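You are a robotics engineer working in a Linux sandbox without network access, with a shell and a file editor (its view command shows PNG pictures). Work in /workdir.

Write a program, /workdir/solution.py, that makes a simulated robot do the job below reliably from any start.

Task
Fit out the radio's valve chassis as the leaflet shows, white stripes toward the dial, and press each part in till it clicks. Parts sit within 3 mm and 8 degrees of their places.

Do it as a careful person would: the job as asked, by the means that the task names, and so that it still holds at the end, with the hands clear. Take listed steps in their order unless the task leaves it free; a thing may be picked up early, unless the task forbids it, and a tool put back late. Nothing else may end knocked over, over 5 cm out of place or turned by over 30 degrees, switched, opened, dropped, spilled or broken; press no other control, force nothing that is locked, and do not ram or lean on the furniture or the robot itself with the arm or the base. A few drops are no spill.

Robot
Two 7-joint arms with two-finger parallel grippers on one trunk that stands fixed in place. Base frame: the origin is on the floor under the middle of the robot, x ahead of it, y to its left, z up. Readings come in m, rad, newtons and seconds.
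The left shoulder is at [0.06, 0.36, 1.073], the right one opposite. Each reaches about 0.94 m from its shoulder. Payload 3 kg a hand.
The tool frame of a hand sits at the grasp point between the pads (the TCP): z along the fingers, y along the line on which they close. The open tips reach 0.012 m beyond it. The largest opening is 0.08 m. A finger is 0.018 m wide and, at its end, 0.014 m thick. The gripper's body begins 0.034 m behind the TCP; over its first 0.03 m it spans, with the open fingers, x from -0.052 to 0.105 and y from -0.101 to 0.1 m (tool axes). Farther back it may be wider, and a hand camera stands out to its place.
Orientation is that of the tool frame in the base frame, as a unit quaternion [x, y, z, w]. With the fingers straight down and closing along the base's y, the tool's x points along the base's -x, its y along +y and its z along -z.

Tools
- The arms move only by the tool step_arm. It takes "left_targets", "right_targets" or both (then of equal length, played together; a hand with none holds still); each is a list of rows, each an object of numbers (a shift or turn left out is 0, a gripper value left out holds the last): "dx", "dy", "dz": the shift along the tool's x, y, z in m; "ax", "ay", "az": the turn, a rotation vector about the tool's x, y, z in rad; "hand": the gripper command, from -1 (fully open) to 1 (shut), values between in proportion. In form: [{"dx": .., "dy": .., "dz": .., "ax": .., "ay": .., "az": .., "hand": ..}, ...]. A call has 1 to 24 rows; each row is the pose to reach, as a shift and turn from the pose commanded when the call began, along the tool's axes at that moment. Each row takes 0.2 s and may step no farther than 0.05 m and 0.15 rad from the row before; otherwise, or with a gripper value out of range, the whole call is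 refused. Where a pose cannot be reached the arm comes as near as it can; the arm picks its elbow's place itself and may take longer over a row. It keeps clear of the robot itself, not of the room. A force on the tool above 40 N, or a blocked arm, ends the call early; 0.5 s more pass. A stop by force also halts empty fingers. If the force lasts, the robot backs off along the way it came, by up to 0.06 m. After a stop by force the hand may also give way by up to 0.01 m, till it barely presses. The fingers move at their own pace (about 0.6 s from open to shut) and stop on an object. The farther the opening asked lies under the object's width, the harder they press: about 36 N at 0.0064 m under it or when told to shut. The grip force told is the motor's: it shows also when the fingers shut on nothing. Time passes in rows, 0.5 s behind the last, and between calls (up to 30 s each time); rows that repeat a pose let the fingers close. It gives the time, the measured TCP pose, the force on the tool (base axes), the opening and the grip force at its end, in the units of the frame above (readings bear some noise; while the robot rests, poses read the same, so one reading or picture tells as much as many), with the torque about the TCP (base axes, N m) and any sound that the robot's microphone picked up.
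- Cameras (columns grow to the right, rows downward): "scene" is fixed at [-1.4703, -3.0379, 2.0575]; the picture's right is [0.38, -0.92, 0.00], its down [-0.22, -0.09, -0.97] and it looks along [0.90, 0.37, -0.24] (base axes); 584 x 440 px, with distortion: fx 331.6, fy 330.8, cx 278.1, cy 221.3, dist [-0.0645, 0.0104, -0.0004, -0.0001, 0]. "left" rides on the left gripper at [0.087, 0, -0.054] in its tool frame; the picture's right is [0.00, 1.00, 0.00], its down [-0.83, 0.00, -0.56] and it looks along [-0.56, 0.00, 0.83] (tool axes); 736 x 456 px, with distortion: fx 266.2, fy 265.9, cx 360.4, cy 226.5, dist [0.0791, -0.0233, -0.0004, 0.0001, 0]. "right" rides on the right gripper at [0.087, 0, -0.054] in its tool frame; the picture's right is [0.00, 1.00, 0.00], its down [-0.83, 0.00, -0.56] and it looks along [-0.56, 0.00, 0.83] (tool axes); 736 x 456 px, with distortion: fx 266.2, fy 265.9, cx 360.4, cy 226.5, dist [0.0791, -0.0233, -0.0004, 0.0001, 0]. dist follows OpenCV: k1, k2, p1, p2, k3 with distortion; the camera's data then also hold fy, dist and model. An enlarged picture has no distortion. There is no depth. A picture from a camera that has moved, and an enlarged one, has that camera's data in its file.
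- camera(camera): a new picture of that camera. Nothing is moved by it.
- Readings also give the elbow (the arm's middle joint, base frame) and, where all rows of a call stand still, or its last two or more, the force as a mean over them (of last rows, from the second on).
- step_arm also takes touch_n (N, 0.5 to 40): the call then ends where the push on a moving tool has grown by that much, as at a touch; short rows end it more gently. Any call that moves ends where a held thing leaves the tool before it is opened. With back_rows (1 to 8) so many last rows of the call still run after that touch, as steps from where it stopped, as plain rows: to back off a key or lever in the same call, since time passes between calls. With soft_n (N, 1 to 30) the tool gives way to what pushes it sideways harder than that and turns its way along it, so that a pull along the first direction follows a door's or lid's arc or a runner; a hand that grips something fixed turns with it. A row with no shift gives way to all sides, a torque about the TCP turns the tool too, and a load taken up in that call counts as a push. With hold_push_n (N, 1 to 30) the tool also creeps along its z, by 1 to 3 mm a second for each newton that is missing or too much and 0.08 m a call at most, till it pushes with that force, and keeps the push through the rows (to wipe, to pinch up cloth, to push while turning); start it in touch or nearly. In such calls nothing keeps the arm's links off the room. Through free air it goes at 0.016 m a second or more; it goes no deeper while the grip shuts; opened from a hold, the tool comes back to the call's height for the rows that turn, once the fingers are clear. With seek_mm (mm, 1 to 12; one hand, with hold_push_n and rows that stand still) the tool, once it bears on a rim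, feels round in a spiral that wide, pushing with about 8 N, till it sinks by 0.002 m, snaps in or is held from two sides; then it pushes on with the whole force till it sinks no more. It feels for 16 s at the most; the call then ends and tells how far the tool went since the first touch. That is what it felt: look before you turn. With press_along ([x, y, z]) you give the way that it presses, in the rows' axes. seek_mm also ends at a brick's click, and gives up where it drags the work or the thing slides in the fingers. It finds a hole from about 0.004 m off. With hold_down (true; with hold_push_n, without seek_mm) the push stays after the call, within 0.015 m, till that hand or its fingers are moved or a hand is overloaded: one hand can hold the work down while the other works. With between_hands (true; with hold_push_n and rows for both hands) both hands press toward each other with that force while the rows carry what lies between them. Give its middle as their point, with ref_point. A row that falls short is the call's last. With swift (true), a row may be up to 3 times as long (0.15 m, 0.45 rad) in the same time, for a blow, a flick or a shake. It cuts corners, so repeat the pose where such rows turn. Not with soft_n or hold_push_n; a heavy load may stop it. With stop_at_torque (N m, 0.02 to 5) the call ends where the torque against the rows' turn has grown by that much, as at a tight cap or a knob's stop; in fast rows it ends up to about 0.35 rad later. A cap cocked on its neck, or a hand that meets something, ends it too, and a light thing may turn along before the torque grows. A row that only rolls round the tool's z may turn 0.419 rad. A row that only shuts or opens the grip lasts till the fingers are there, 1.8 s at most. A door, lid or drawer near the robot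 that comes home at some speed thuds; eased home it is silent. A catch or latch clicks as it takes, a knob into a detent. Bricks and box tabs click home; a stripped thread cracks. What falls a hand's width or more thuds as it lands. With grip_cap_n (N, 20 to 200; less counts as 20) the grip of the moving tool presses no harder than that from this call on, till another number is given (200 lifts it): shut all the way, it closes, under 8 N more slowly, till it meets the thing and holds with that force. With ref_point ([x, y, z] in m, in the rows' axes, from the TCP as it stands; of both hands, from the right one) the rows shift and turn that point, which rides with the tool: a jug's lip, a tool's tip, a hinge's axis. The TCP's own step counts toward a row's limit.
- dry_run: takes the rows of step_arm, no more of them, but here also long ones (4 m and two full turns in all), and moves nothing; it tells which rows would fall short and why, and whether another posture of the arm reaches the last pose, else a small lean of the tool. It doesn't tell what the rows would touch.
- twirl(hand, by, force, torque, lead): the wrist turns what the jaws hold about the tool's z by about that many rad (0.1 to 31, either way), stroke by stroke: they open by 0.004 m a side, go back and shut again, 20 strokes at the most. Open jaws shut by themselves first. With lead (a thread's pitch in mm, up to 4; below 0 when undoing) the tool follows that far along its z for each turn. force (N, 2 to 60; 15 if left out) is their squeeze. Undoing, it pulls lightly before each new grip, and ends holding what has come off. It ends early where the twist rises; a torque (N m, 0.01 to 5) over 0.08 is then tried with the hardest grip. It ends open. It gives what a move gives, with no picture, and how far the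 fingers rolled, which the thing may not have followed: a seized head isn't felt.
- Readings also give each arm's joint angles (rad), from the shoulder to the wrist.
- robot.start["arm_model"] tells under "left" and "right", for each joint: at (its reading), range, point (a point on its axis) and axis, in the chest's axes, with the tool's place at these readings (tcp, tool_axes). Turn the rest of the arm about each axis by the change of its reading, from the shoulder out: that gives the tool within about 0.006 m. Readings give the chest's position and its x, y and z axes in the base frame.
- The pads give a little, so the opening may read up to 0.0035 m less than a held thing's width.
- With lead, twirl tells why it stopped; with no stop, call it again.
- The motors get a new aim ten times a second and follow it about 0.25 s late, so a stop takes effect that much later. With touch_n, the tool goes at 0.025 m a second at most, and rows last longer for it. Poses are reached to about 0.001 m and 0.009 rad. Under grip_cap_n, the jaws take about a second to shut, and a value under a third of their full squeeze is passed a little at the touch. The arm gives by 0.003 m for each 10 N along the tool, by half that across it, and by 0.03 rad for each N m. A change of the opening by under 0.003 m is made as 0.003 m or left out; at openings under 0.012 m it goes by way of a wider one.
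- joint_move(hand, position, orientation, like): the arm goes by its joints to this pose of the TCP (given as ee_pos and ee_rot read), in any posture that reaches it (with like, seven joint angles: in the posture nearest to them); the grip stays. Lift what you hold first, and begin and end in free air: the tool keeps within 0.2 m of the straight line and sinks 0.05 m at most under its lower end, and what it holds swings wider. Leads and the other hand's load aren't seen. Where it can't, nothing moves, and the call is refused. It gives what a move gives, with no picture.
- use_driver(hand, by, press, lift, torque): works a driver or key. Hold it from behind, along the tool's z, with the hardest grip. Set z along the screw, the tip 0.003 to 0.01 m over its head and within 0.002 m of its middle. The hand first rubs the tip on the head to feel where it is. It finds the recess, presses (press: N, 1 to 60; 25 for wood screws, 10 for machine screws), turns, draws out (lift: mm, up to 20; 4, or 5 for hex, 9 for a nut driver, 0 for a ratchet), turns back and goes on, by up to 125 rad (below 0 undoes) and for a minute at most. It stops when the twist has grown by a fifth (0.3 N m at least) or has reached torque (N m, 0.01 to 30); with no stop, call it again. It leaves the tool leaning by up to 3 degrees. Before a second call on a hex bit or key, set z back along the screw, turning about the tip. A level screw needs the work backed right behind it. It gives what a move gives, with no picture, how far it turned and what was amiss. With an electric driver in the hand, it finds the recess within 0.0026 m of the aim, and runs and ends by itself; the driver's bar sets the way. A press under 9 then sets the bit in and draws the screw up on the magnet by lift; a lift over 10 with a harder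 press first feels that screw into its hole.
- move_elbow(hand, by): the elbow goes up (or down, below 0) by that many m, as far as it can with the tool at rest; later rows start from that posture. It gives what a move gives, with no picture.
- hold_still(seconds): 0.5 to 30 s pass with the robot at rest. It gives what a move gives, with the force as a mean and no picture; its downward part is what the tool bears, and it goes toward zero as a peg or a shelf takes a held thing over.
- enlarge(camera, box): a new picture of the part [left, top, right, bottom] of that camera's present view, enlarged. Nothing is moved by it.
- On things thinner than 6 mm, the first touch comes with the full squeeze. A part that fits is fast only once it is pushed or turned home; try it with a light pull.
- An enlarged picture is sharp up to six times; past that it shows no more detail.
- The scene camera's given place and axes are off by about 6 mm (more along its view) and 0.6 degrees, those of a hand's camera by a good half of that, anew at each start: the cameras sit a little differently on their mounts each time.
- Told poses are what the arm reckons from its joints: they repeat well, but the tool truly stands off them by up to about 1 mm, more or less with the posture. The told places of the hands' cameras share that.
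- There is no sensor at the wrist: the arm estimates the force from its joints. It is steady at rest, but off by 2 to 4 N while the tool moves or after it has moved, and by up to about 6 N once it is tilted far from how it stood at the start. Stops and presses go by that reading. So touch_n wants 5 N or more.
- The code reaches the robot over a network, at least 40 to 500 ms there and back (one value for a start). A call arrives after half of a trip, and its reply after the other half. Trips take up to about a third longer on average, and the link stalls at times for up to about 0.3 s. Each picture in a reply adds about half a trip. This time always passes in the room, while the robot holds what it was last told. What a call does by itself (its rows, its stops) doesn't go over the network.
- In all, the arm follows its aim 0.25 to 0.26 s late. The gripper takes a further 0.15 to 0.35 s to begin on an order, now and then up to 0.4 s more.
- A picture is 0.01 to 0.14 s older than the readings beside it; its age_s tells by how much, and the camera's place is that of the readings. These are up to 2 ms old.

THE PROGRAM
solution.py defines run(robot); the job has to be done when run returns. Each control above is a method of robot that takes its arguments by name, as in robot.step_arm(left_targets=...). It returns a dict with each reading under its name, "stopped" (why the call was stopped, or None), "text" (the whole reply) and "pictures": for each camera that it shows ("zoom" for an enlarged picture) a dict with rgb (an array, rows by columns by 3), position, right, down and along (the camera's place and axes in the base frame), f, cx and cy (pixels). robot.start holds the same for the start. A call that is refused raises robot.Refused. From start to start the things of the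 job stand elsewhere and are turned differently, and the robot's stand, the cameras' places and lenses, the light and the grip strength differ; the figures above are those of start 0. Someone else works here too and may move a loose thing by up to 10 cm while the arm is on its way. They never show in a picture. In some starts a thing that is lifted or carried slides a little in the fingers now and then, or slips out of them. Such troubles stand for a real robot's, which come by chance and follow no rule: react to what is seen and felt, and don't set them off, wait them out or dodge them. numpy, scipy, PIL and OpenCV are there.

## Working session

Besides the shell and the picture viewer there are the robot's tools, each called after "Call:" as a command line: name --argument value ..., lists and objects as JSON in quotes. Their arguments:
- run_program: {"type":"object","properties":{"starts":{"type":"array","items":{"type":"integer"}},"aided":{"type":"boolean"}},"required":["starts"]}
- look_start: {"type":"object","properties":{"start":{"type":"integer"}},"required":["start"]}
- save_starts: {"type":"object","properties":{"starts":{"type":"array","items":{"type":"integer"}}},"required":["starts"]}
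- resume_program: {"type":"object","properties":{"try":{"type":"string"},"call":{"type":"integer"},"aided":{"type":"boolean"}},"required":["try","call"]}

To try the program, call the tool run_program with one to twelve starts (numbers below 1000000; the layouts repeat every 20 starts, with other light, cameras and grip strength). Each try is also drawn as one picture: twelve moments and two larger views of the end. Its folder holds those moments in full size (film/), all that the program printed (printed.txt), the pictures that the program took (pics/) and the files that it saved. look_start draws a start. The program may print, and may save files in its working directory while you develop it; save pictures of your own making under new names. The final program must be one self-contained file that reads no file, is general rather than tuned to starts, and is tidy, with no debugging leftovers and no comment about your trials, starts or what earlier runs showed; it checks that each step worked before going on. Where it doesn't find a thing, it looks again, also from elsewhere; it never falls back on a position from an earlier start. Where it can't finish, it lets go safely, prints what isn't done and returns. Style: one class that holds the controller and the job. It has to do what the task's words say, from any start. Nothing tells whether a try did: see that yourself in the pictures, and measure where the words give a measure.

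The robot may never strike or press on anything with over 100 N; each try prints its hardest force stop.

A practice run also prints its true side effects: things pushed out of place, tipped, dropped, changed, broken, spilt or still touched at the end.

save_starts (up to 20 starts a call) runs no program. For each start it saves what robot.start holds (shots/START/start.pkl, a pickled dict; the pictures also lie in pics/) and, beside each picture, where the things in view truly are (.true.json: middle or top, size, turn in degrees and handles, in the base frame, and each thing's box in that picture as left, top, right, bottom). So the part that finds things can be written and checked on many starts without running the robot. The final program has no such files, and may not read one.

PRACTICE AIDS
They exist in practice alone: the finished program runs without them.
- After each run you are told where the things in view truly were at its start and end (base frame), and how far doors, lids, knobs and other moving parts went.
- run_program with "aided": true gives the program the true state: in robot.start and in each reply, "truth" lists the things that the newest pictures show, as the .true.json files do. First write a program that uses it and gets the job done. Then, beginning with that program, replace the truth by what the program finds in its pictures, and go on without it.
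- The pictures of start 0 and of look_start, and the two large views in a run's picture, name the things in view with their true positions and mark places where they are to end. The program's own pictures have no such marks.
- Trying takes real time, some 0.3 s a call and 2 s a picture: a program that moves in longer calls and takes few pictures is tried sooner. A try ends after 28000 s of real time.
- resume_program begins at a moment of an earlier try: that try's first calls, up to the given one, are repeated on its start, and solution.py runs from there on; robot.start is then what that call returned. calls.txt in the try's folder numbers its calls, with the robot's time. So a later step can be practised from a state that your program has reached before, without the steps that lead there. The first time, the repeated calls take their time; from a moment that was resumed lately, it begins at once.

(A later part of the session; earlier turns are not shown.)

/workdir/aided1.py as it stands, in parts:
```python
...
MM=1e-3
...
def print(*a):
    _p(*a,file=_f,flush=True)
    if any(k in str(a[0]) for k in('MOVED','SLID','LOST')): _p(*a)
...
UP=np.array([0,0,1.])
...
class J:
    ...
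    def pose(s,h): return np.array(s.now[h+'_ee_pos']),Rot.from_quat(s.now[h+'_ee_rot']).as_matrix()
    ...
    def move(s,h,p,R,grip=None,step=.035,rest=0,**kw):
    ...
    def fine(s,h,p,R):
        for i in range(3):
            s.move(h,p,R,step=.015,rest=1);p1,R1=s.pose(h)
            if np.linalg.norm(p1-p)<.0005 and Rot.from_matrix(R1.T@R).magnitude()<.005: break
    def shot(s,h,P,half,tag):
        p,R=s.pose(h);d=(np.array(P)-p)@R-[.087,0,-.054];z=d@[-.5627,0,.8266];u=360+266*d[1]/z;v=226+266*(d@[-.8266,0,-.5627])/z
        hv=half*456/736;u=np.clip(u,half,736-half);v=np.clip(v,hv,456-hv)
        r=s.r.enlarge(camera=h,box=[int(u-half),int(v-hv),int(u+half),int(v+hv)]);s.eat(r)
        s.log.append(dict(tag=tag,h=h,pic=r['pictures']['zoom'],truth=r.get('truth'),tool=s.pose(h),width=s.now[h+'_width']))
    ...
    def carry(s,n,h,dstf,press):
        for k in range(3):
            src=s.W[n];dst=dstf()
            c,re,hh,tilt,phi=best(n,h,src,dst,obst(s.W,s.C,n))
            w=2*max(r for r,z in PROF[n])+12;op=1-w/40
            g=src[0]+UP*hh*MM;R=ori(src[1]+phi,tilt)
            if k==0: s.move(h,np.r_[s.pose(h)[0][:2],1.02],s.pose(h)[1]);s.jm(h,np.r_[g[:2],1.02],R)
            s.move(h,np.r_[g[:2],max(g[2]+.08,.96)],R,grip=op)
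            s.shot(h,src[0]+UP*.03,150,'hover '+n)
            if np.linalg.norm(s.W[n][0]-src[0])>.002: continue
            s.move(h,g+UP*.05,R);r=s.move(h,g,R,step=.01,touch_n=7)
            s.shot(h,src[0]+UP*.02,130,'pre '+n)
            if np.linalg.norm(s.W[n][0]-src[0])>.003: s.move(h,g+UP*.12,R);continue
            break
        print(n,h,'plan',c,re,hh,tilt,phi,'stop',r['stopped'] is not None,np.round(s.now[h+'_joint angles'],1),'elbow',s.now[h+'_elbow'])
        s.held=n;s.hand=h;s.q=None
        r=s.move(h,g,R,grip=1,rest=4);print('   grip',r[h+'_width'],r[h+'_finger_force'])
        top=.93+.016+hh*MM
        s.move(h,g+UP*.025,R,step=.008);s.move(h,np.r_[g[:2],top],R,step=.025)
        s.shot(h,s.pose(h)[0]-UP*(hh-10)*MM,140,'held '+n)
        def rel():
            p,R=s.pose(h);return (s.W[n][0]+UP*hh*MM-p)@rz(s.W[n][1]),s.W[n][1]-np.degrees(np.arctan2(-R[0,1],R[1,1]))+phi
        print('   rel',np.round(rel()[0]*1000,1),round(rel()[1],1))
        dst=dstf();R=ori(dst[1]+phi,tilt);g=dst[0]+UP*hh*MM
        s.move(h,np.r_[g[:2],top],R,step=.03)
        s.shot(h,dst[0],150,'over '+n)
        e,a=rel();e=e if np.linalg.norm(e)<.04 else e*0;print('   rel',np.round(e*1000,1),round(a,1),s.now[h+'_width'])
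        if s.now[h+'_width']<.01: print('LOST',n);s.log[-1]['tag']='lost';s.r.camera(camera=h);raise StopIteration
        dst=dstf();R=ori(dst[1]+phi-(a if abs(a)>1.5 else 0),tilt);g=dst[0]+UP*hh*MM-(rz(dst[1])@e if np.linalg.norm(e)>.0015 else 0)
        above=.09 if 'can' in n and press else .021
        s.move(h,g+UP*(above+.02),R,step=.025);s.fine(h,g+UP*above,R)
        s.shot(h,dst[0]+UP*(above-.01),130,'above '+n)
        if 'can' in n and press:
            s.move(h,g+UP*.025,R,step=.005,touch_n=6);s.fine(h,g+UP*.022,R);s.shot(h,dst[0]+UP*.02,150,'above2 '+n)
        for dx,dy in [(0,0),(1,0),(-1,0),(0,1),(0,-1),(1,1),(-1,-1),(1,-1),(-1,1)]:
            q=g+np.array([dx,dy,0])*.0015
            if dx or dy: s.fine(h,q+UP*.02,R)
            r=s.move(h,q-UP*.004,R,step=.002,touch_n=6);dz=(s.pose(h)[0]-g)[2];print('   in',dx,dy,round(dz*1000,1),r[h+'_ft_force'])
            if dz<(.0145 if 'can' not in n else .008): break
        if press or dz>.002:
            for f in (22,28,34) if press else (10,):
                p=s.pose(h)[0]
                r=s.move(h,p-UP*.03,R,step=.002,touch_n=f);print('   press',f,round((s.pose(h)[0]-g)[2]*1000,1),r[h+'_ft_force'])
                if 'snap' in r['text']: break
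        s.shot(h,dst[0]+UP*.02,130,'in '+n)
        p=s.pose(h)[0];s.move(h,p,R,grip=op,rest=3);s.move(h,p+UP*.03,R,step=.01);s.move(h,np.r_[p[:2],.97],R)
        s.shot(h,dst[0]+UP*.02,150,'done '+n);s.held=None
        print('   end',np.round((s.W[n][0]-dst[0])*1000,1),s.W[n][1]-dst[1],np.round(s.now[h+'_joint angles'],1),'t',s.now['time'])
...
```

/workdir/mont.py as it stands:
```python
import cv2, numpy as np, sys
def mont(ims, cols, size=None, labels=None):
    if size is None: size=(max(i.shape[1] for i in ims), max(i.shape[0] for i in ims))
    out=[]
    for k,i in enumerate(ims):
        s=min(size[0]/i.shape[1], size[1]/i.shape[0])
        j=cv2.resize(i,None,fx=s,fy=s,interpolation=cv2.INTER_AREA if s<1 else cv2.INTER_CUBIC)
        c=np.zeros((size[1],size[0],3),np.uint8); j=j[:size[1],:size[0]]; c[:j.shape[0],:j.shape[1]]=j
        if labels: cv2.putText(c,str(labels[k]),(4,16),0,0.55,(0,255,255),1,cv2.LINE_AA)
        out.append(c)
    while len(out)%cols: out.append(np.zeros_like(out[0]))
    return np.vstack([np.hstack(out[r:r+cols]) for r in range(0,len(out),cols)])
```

```bash
cd /workdir && cat runs/011_start3/dev.txt | head -70 && cat > ds.py <<'E'
import pickle,numpy as np,cv2
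from mont import mont
RUNS={0:'011_start0',1:'009_start1',2:'011_start2',3:'011_start3',4:'011_start4',6:'010_start6'}
def load(s): return pickle.load(open(f'/workdir/runs/{RUNS[s]}/log.pkl','rb'))
def bgr(l): return np.ascontiguousarray(l['pic']['rgb'][::-1,::-1,::-1])
E
python - <<'E'
from ds import *
L=load(3)
print([(i,l['tag']) for i,l in enumerate(L)][:24],len(L))
ims=[l for l in L if l['tag'].startswith('pre')]
cv2.imwrite('v/a.png',mont([bgr(l) for l in ims],4,(490,302),[l['tag'] for l in ims]))
ims=[l for l in L if l['tag'].startswith('above')]
cv2.imwrite('v/b.png',mont([bgr(l) for l in ims],4,(490,302),[l['tag'] for l in ims]))
E
```

```text
orange left plan 16 93 53 30 0 stop False [ 0.7  0.9 -0.   1.5 -0.5  0.3  0.8] elbow [0.2909, 0.17, 1.204]
   grip 0.0288 40.7
   rel [-0.1  0.1  0.1] -0.1
   rel [-0.1  0.5  0. ] 0.4 0.0288
   in 0 0 1.6 [-0.4, -0.3, -1.4]
   > heard: snap t 58.4
   press 22 0.2 [-3.5, 1.4, -0.2]
   end [-0.7 -0.3  0. ] 0.0 [ 0.1  0.7  0.1  1.5 -0.2  0.4  0.2] t 63.4
green right plan 14 242 53 30 0 stop False [-0.3  0.6  0.5  2.3  0.4 -0.2 -0.8] elbow [0.2939, -0.385, 1.3001]
   grip 0.0288 40.7
   rel [-0.5 -0.4  0. ] 0.1
   rel [-0.4  0.1  0.8] -0.2 0.0288
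   in 0 0 -0.2 [1.4, 0.1, 2.6]
   end [-0.5  0.1  0. ] 0.0 [ 0.4  0.3 -0.1  2.2 -0.6  0.3  1. ] t 98.3
can0 right plan 10 70 78 30 -50 stop False [ 0.9  1.2 -0.9  1.3  0.4  0.8  1.2] elbow [0.2999, -0.1501, 1.1428]
   grip 0.0533 41.3
   rel [-0.3 -0.9 -0.1] -0.0
   rel [-0.2  0.9 -0.1] 0.4 0.0533
   in 0 0 0.1 [1.6, -1.0, 0.9]
   end [0. 0. 0.] 0.0 [ 1.6  0.8 -1.1  1.7  0.2  0.9  1.4] t 130.4
green left plan 14 88 53 30 0 stop False [ 0.9  0.9 -0.3  1.5 -0.3  0.4  1.1] elbow [0.2562, 0.1302, 1.197]
   grip 0.0288 41.0
   rel [-0.2 -0.9 -0.5] 0.1
   rel [-0.7  0.5 -1.2] -0.0 0.0288
   in 0 0 2.3 [-0.3, -2.2, 1.2]
   > heard: snap t 165.2
   press 22 1.1 [-3.1, 0.1, 0.8]
   end [ 0.  -0.6  0. ] 0.0 [ 0.2  0.4 -0.1  1.9 -0.   0.3  0.1] t 169.6
can0 left plan 11 86 78 30 -30 stop False [ 0.6  0.7 -0.1  2.  -0.6 -0.1  0.6] elbow [0.281, 0.2251, 1.2709]
   grip 0.053 41.2
   rel [-0.3 -0.5  1. ] -0.0
   rel [-0.1  0.4 -0.6] 0.1 0.053
   in 0 0 0.1 [0.2, -0.6, 1.3]
   > heard: snap t 204.8
   press 22 -0.8 [-4.2, -0.5, 2.3]
   end [-0.7 -0.3 -1. ] 0.0 [-0.2  0.8  0.5  1.5 -0.1  0.5 -0.5] t 210.0
can1 right plan 11 139 78 30 0 stop False [ 0.3  0.8 -0.1  1.7 -0.1  0.1  0.4] elbow [0.3369, -0.3, 1.2348]
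   grip 0.0536 40.5
   rel [-0.2  0.2  1.1] -0.8
   rel [-0.7  0.4  0.9] 0.1 0.0536
   in 0 0 -0.7 [1.7, -0.2, 0.8]
   end [-1.  0.  0.] -1.0 [ 0.8  0.3 -0.2  2.  -0.6  0.4  1.1] t 246.1
can1 left plan 11 177 78 30 0 stop False [ 0.9  0.7 -0.4  2.  -0.7  0.1  1.3] elbow [0.243, 0.177, 1.2721]
   grip 0.0536 40.9
   rel [ 0.3 -0.2  0.4] 0.2
   rel [-0.2 -0.   0.6] 1.0 0.0536
   in 0 0 0.5 [-1.9, -2.2, 0.7]
   > heard: snap t 289.0
   press 22 -0.8 [-2.8, -1.0, 1.2]
   end [ 0.  -0.6 -1. ] 1.0 [ 0.2  0.4 -0.1  1.9 -0.   0.2  0.1] t 293.5
blue left plan 16 37 70 30 -20 stop False [ 0.8  1.1 -0.2  1.1 -0.3  0.5  0.8] elbow [0.2969, 0.147, 1.1458]
   grip 0.035 41.0
   rel [ 0.8 -1.1 -0.2] 0.3
   rel [ 0.4  0.  -1.2] -0.5 0.035
   in 0 0 10.6 [-0.1, 0.1, 0.1]
   > heard: snap t 322.6
   press 22 0.8 [0.3, 0.7, 0.5]
   end [ 1.1 -0.1  0. ] 0.0 [ 0.3  0.8  0.1  1.3 -0.1  0.5 -0. ] t 327.1
round left plan 8 32 60 15 -40 stop False [-0.8  1.   0.8  1.5 -0.6  0.8 -1. ] elbow [0.3179, 0.5262, 1.185]
   grip 0.0437 41.1
   rel [ 0.3  1.4 -0.9] 0.7
   rel [ 0.1  0.6 -0.4] 0.4 0.0437
   in 0 0 1.9 [0.2, 0.0, 1.1]
   > heard: snap t 357.6
   press 22 0.5 [-1.6, 1.5, 2.2]
   end [0.2 0.2 0. ] 0.0 [-0.1  1.   0.7  1.  -0.6  1.1 -0.3] t 362.2
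tall left plan 14 60 92 30 40 stop False [ 0.4  0.9 -0.7  1.6  0.1  0.5  1. ] elbow [0.3431, 0.2843, 1.2171]
   grip 0.0353 41.1
   rel [-0.3  0.1 -1. ] 0.0
   rel [ 0.3 -2.  -1.6] -0.0 0.0353
[(0, 'survey'), (1, 'survey'), (2, 'survey'), (3, 'survey'), (4, 'survey'), (5, 'survey'), (6, 'leaflet'), (7, 'hover orange'), (8, 'pre orange'), (9, 'held orange'), (10, 'over orange'), (11, 'above orange'), (12, 'in orange'), (13, 'done orange'), (14, 'hover green'), (15, 'pre green'), (16, 'held green'), (17, 'over green'), (18, 'above green'), (19, 'in green'), (20, 'done green'), (21, 'hover can0'), (22, 'pre can0'), (23, 'held can0')] 108
```

View /workdir/v/a.png

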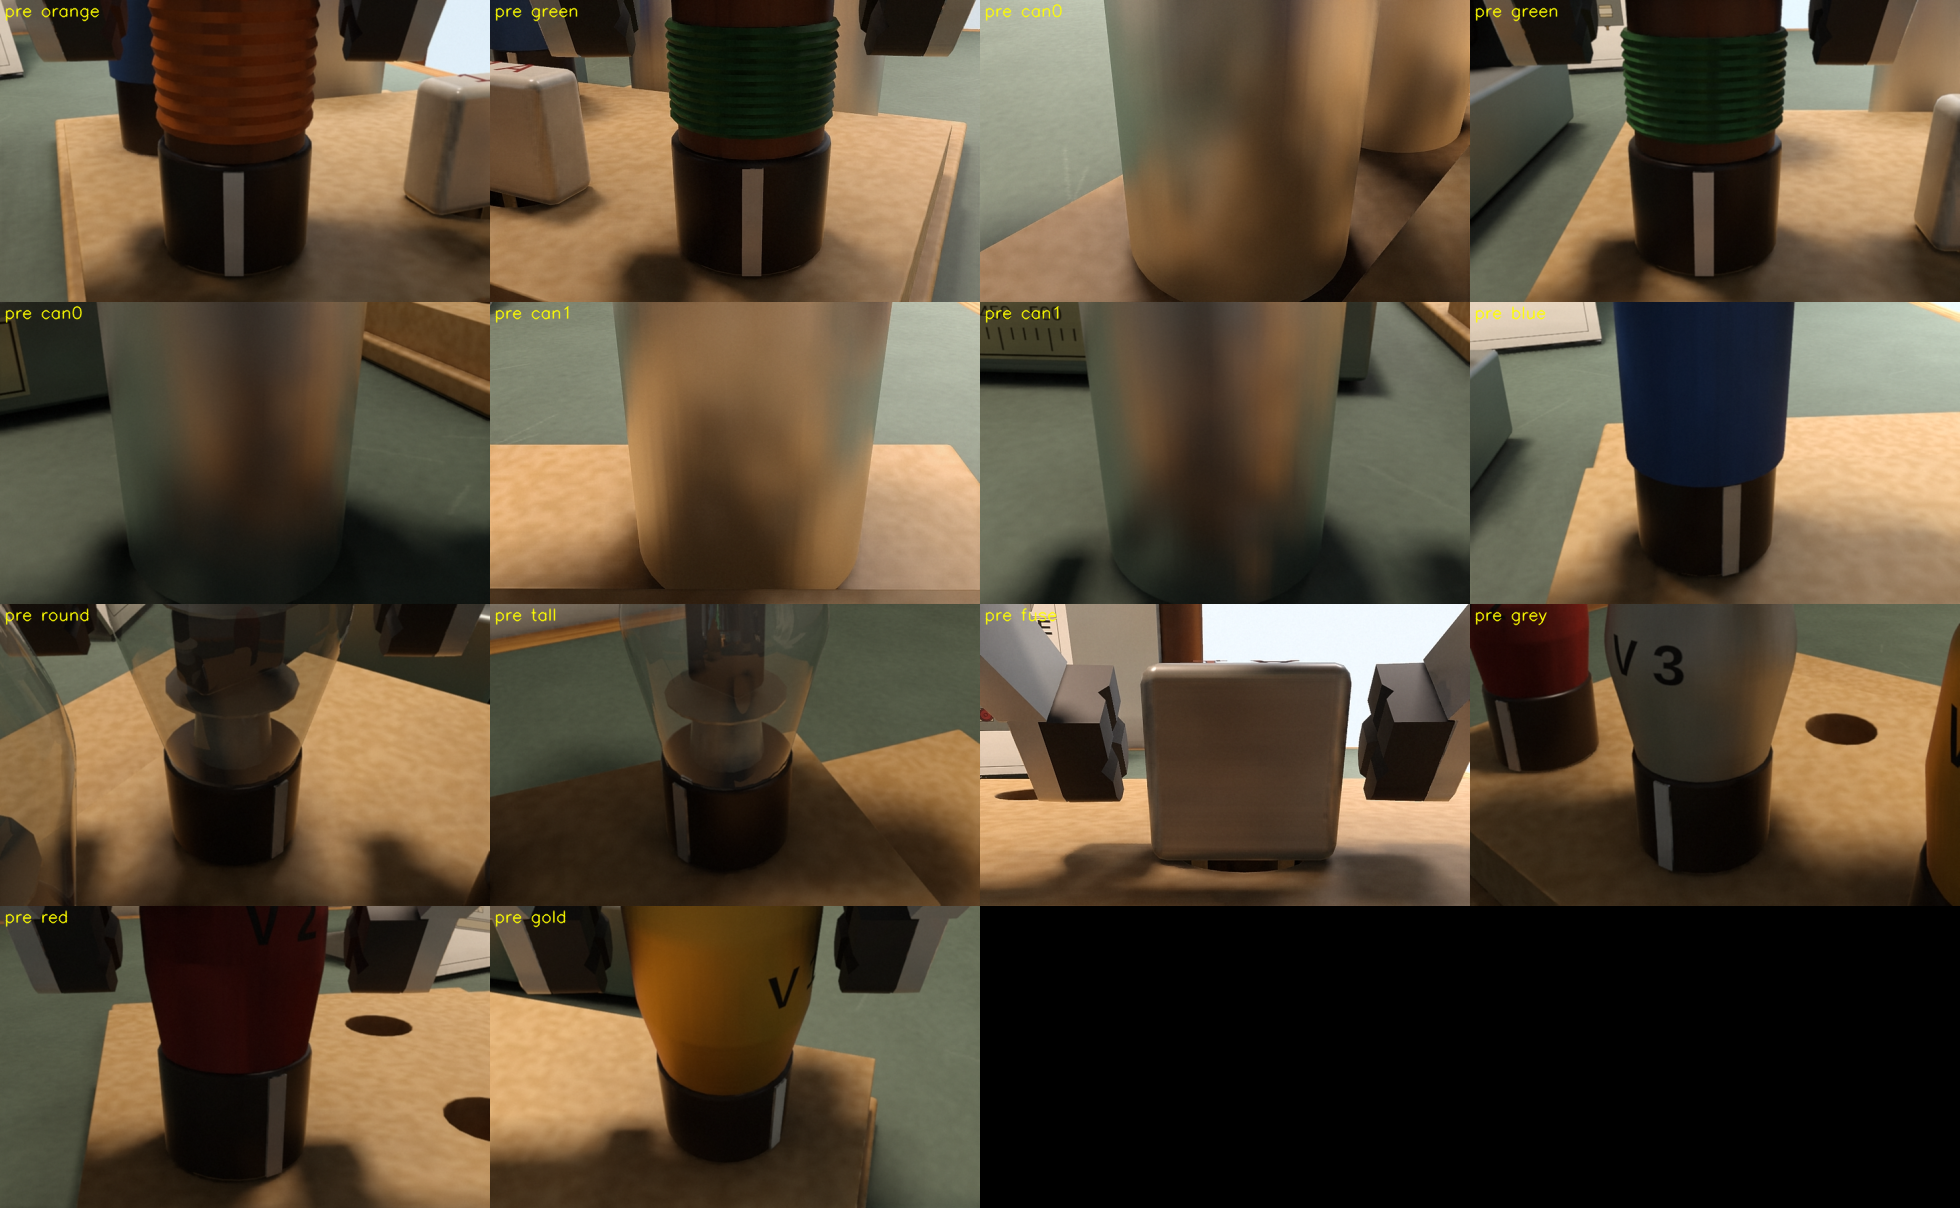

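View /workdir/v/b.png

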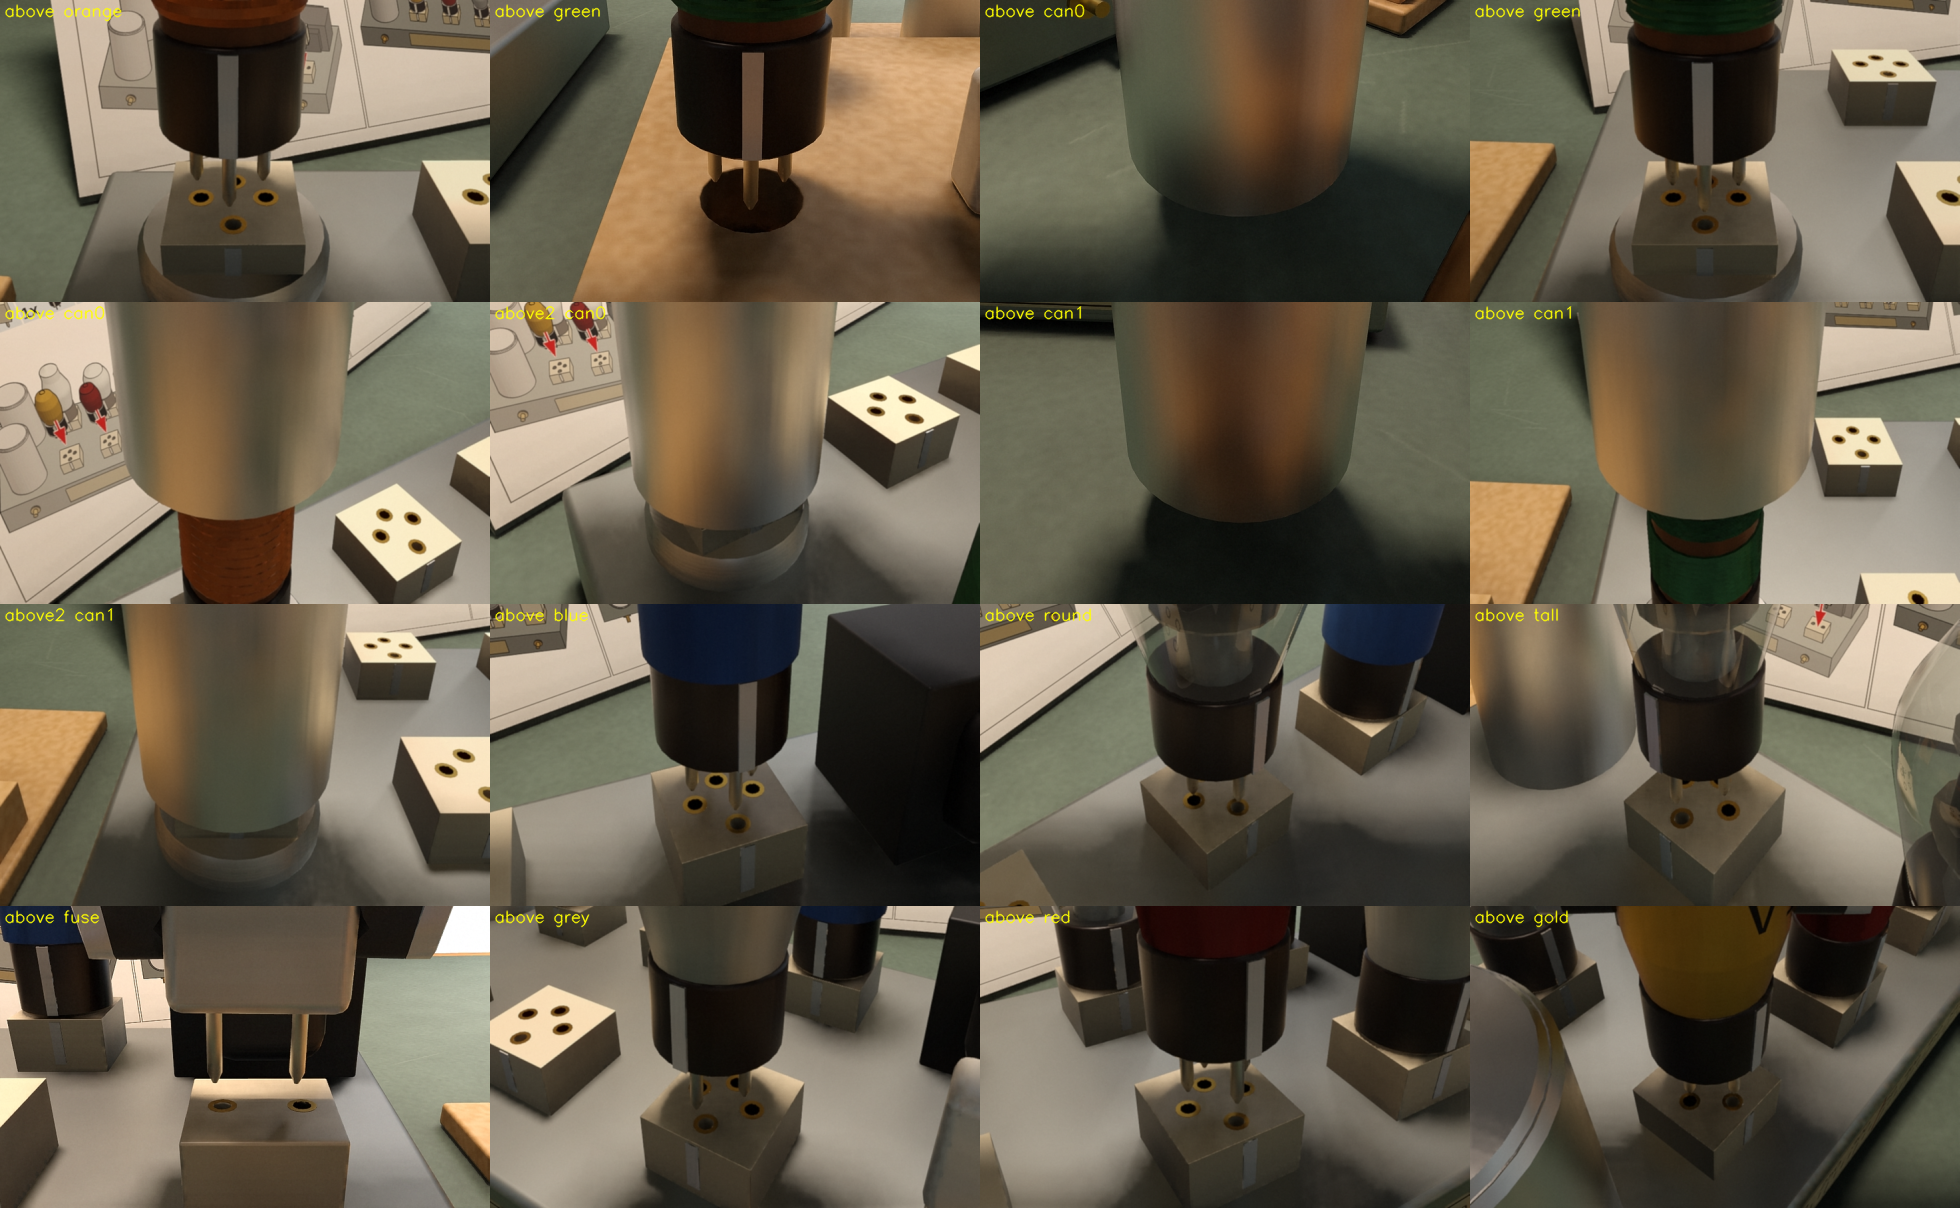

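```bash
cd /workdir && python - <<'E'
from ds import *
ims=[];lab=[]
for s in (0,2,4,6):
    L=load(s)
    for i in (0,3,4,6): ims.append(bgr(L[i]));lab.append(f'{s} {i}')
cv2.imwrite('v/a.png',mont(ims,4,(490,302),lab))
L=load(2)
ims=[l for l in L if l['tag'].startswith('hover')]+[L[-1]]
cv2.imwrite('v/b.png',mont([bgr(l) for l in ims],4,(490,302),[l['tag'] for l in ims]))
E
```

```text
(no output)
```

View /workdir/v/a.png

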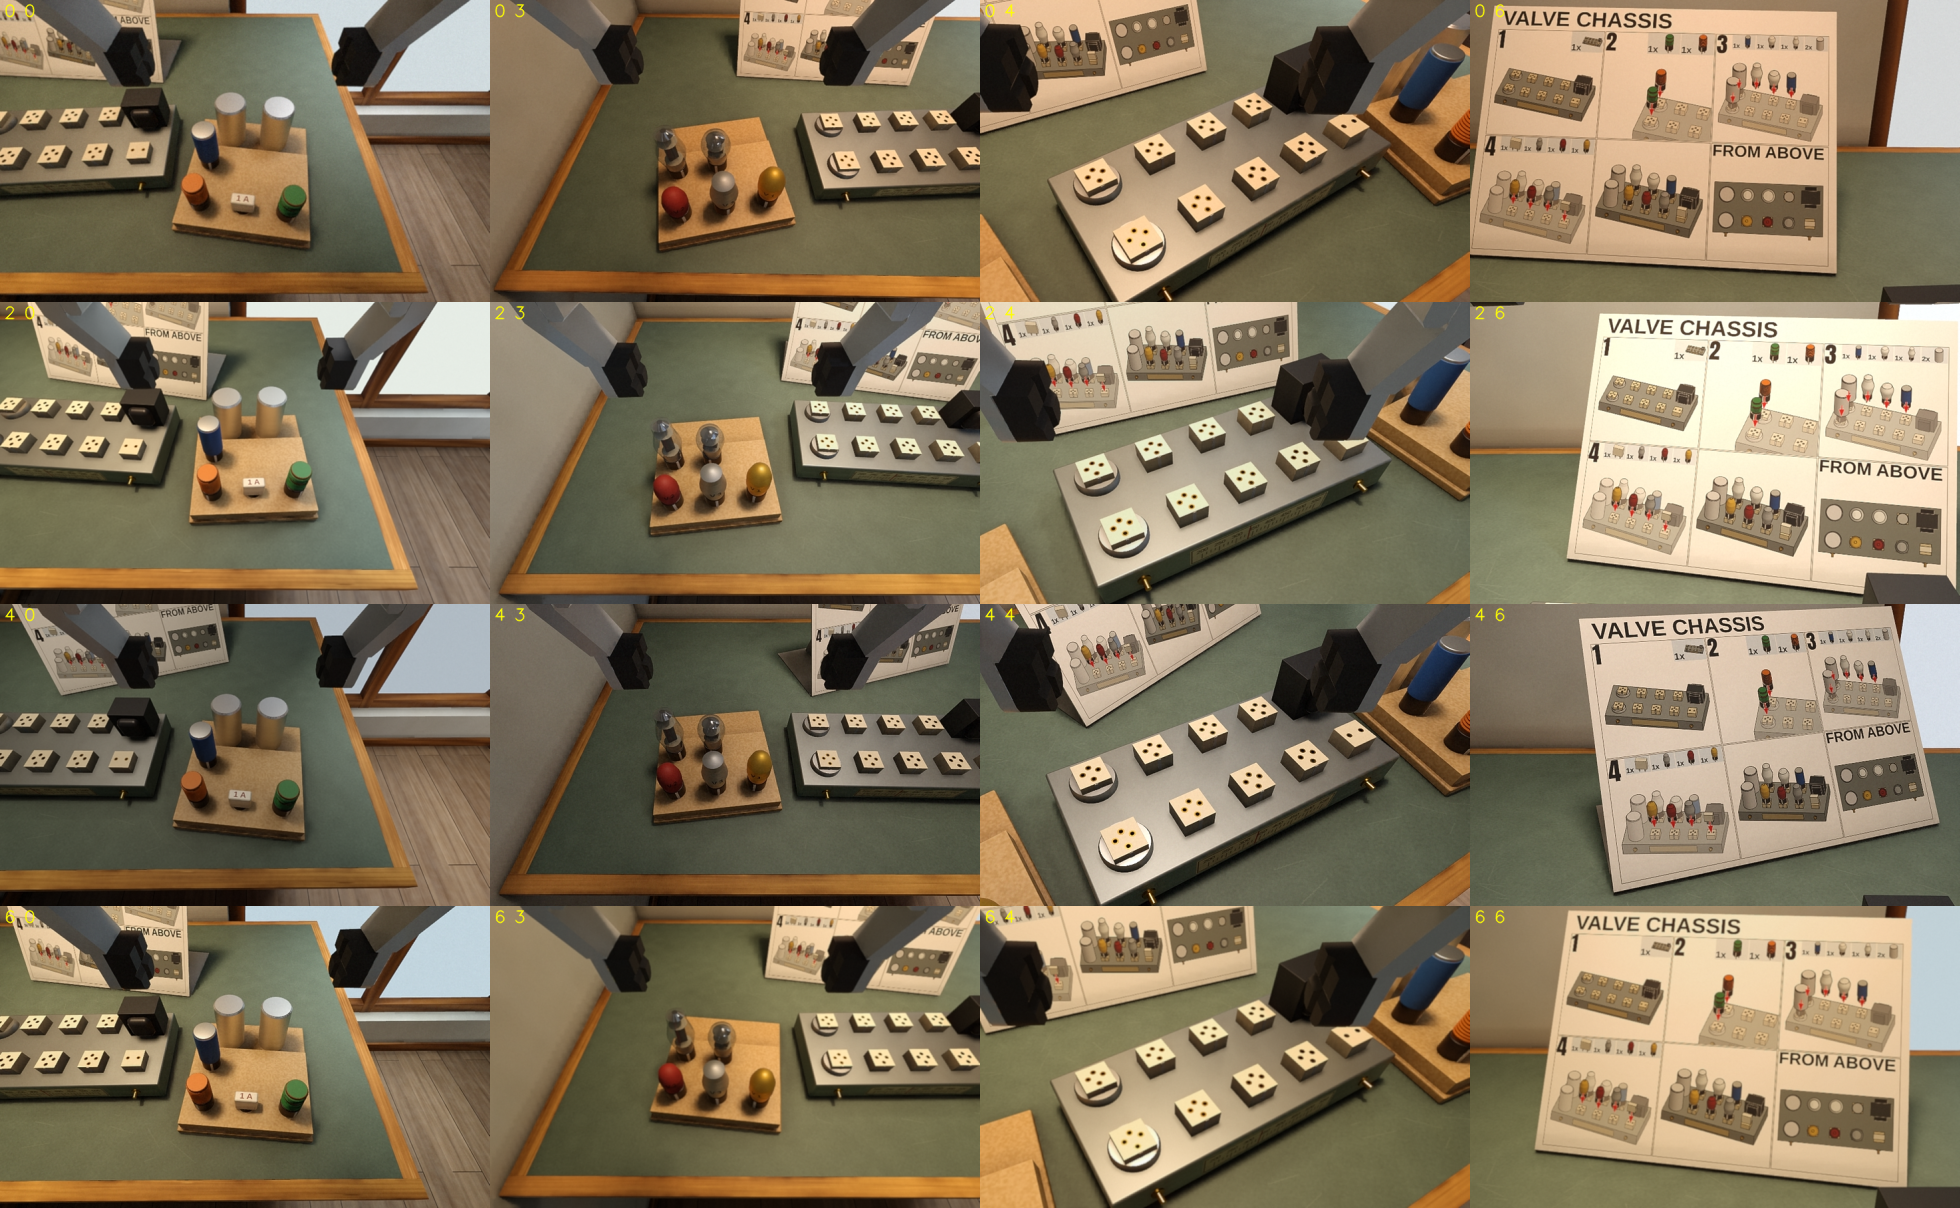

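View /workdir/v/b.png

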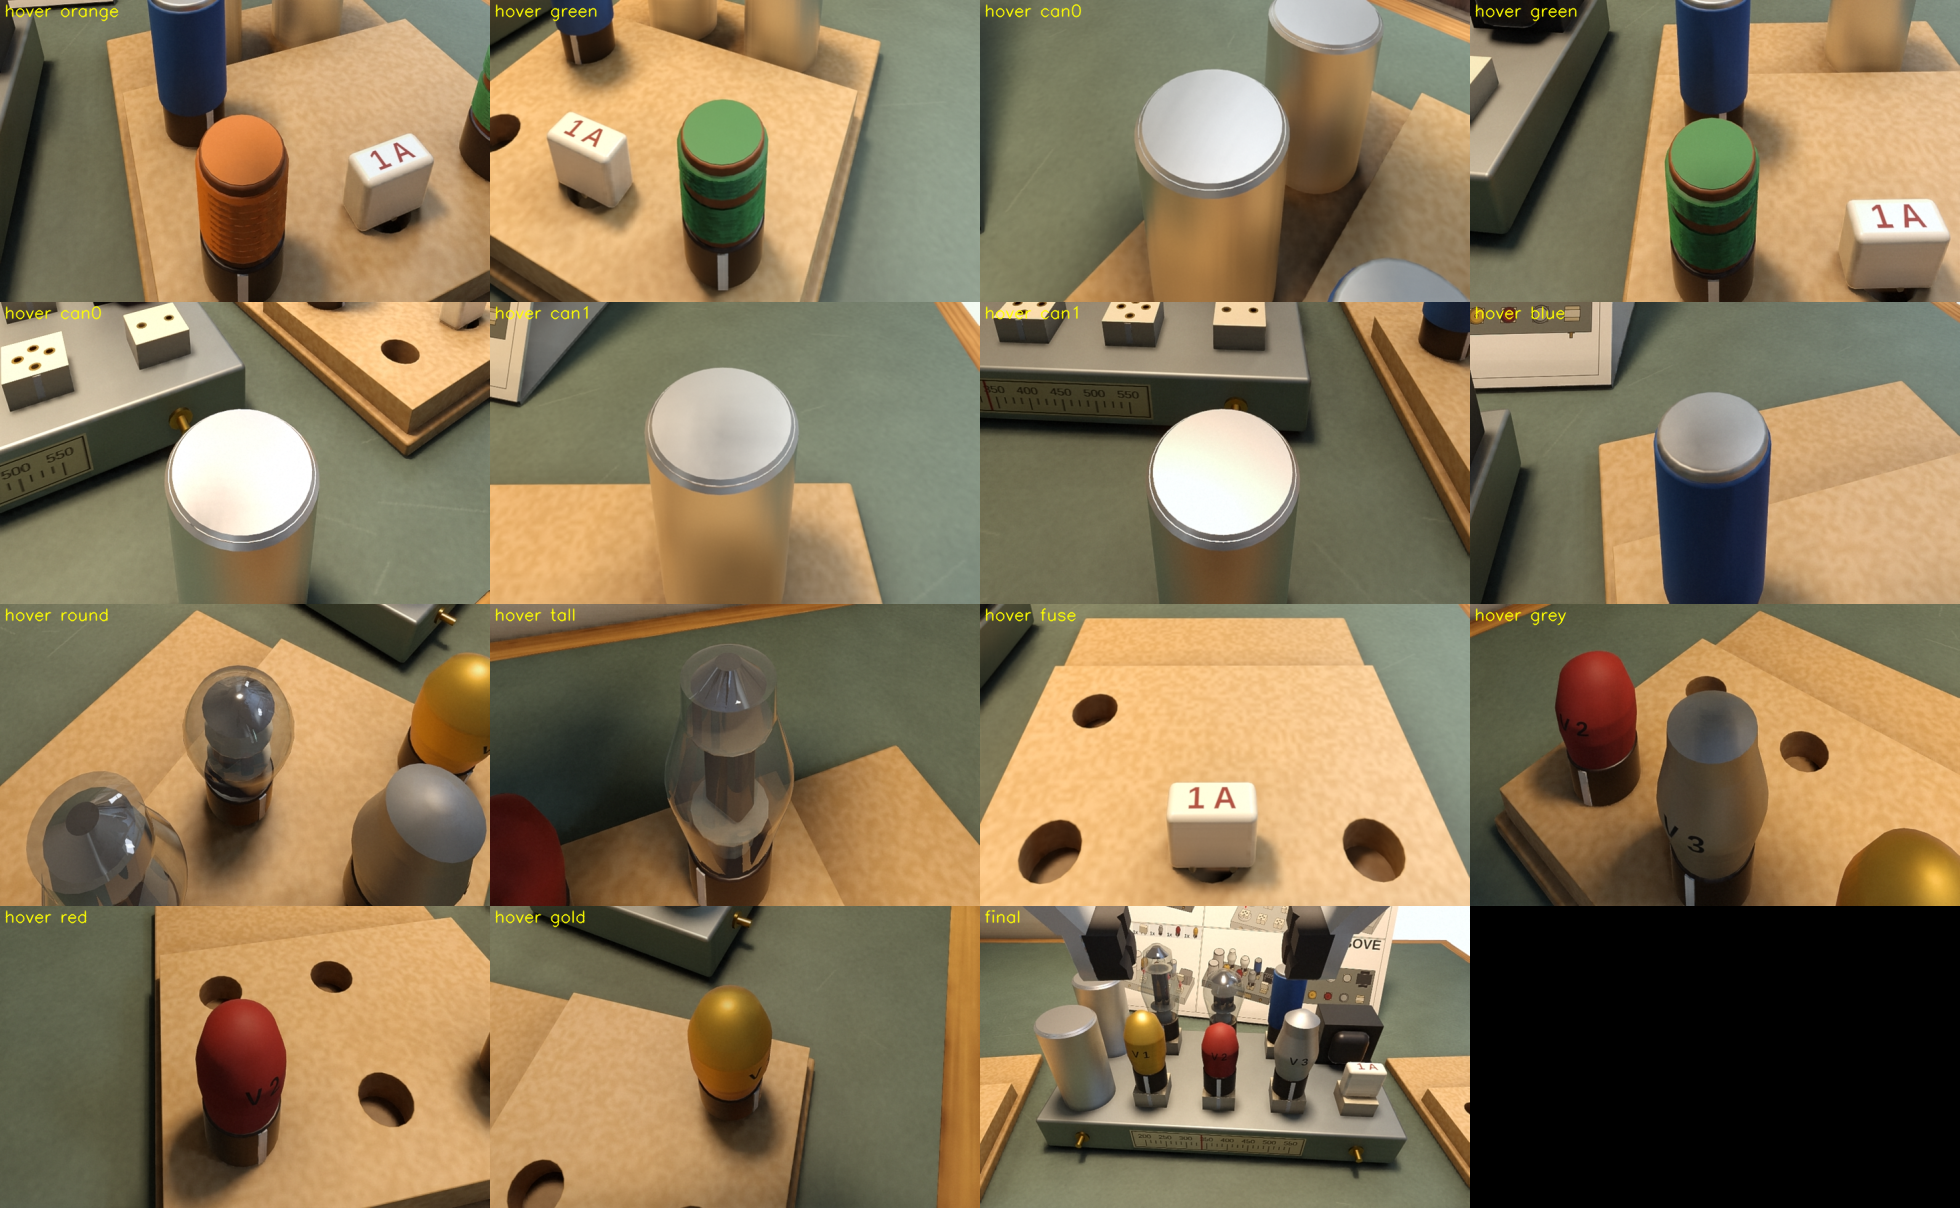

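```bash
cd /workdir && python - <<'E'
s=open('aided1.py').read()
s=s.replace("s.shot(h,src[0]+UP*.03,150,'hover '+n)","s.shot(h,src[0]+UP*.04,200,'hover '+n)")
s=s.replace("s.shot(h,src[0]+UP*.02,130,'pre '+n)","s.shot(h,src[0]+UP*hh*MM*.45,190,'pre '+n)")
s=s.replace("s.shot(h,s.pose(h)[0]-UP*(hh-10)*MM,140,'held '+n)","s.shot(h,s.pose(h)[0]-UP*(hh*.55+5)*MM,200,'held '+n)")
s=s.replace("s.shot(h,dst[0],150,'over '+n)","s.shot(h,dst[0],366,'over '+n)")
s=s.replace("s.move(h,g+UP*(above+.02),R,step=.025);s.fine(h,g+UP*above,R)","s.move(h,g+UP*(above+.024),R,step=.025,rest=1);s.shot(h,dst[0]+UP*(above+.01),220,'mid '+n);s.fine(h,g+UP*above,R)")
s=s.replace("s.shot(h,dst[0]+UP*(above-.01),130,'above '+n)","s.shot(h,dst[0]+UP*(above+.005),180,'above '+n)")
s=s.replace("        s.shot(h,dst[0]+UP*.02,130,'in '+n)\n","")
s=s.replace("s.shot(h,dst[0]+UP*.02,150,'done '+n)","s.shot(h,dst[0]+UP*.03,220,'done '+n)")
s=s.replace("""print('   press',f,""","""print('   press',f,""")
s=s.replace("        if press or dz>.002:","        if dz>=(.0145 if 'can' not in n else .008): print('LOST rim',n);raise StopIteration\n        if press or dz>.002:")
open('aided1.py','w').write(s)
E
cp aided1.py solution.py
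```

```text
(no output)
```

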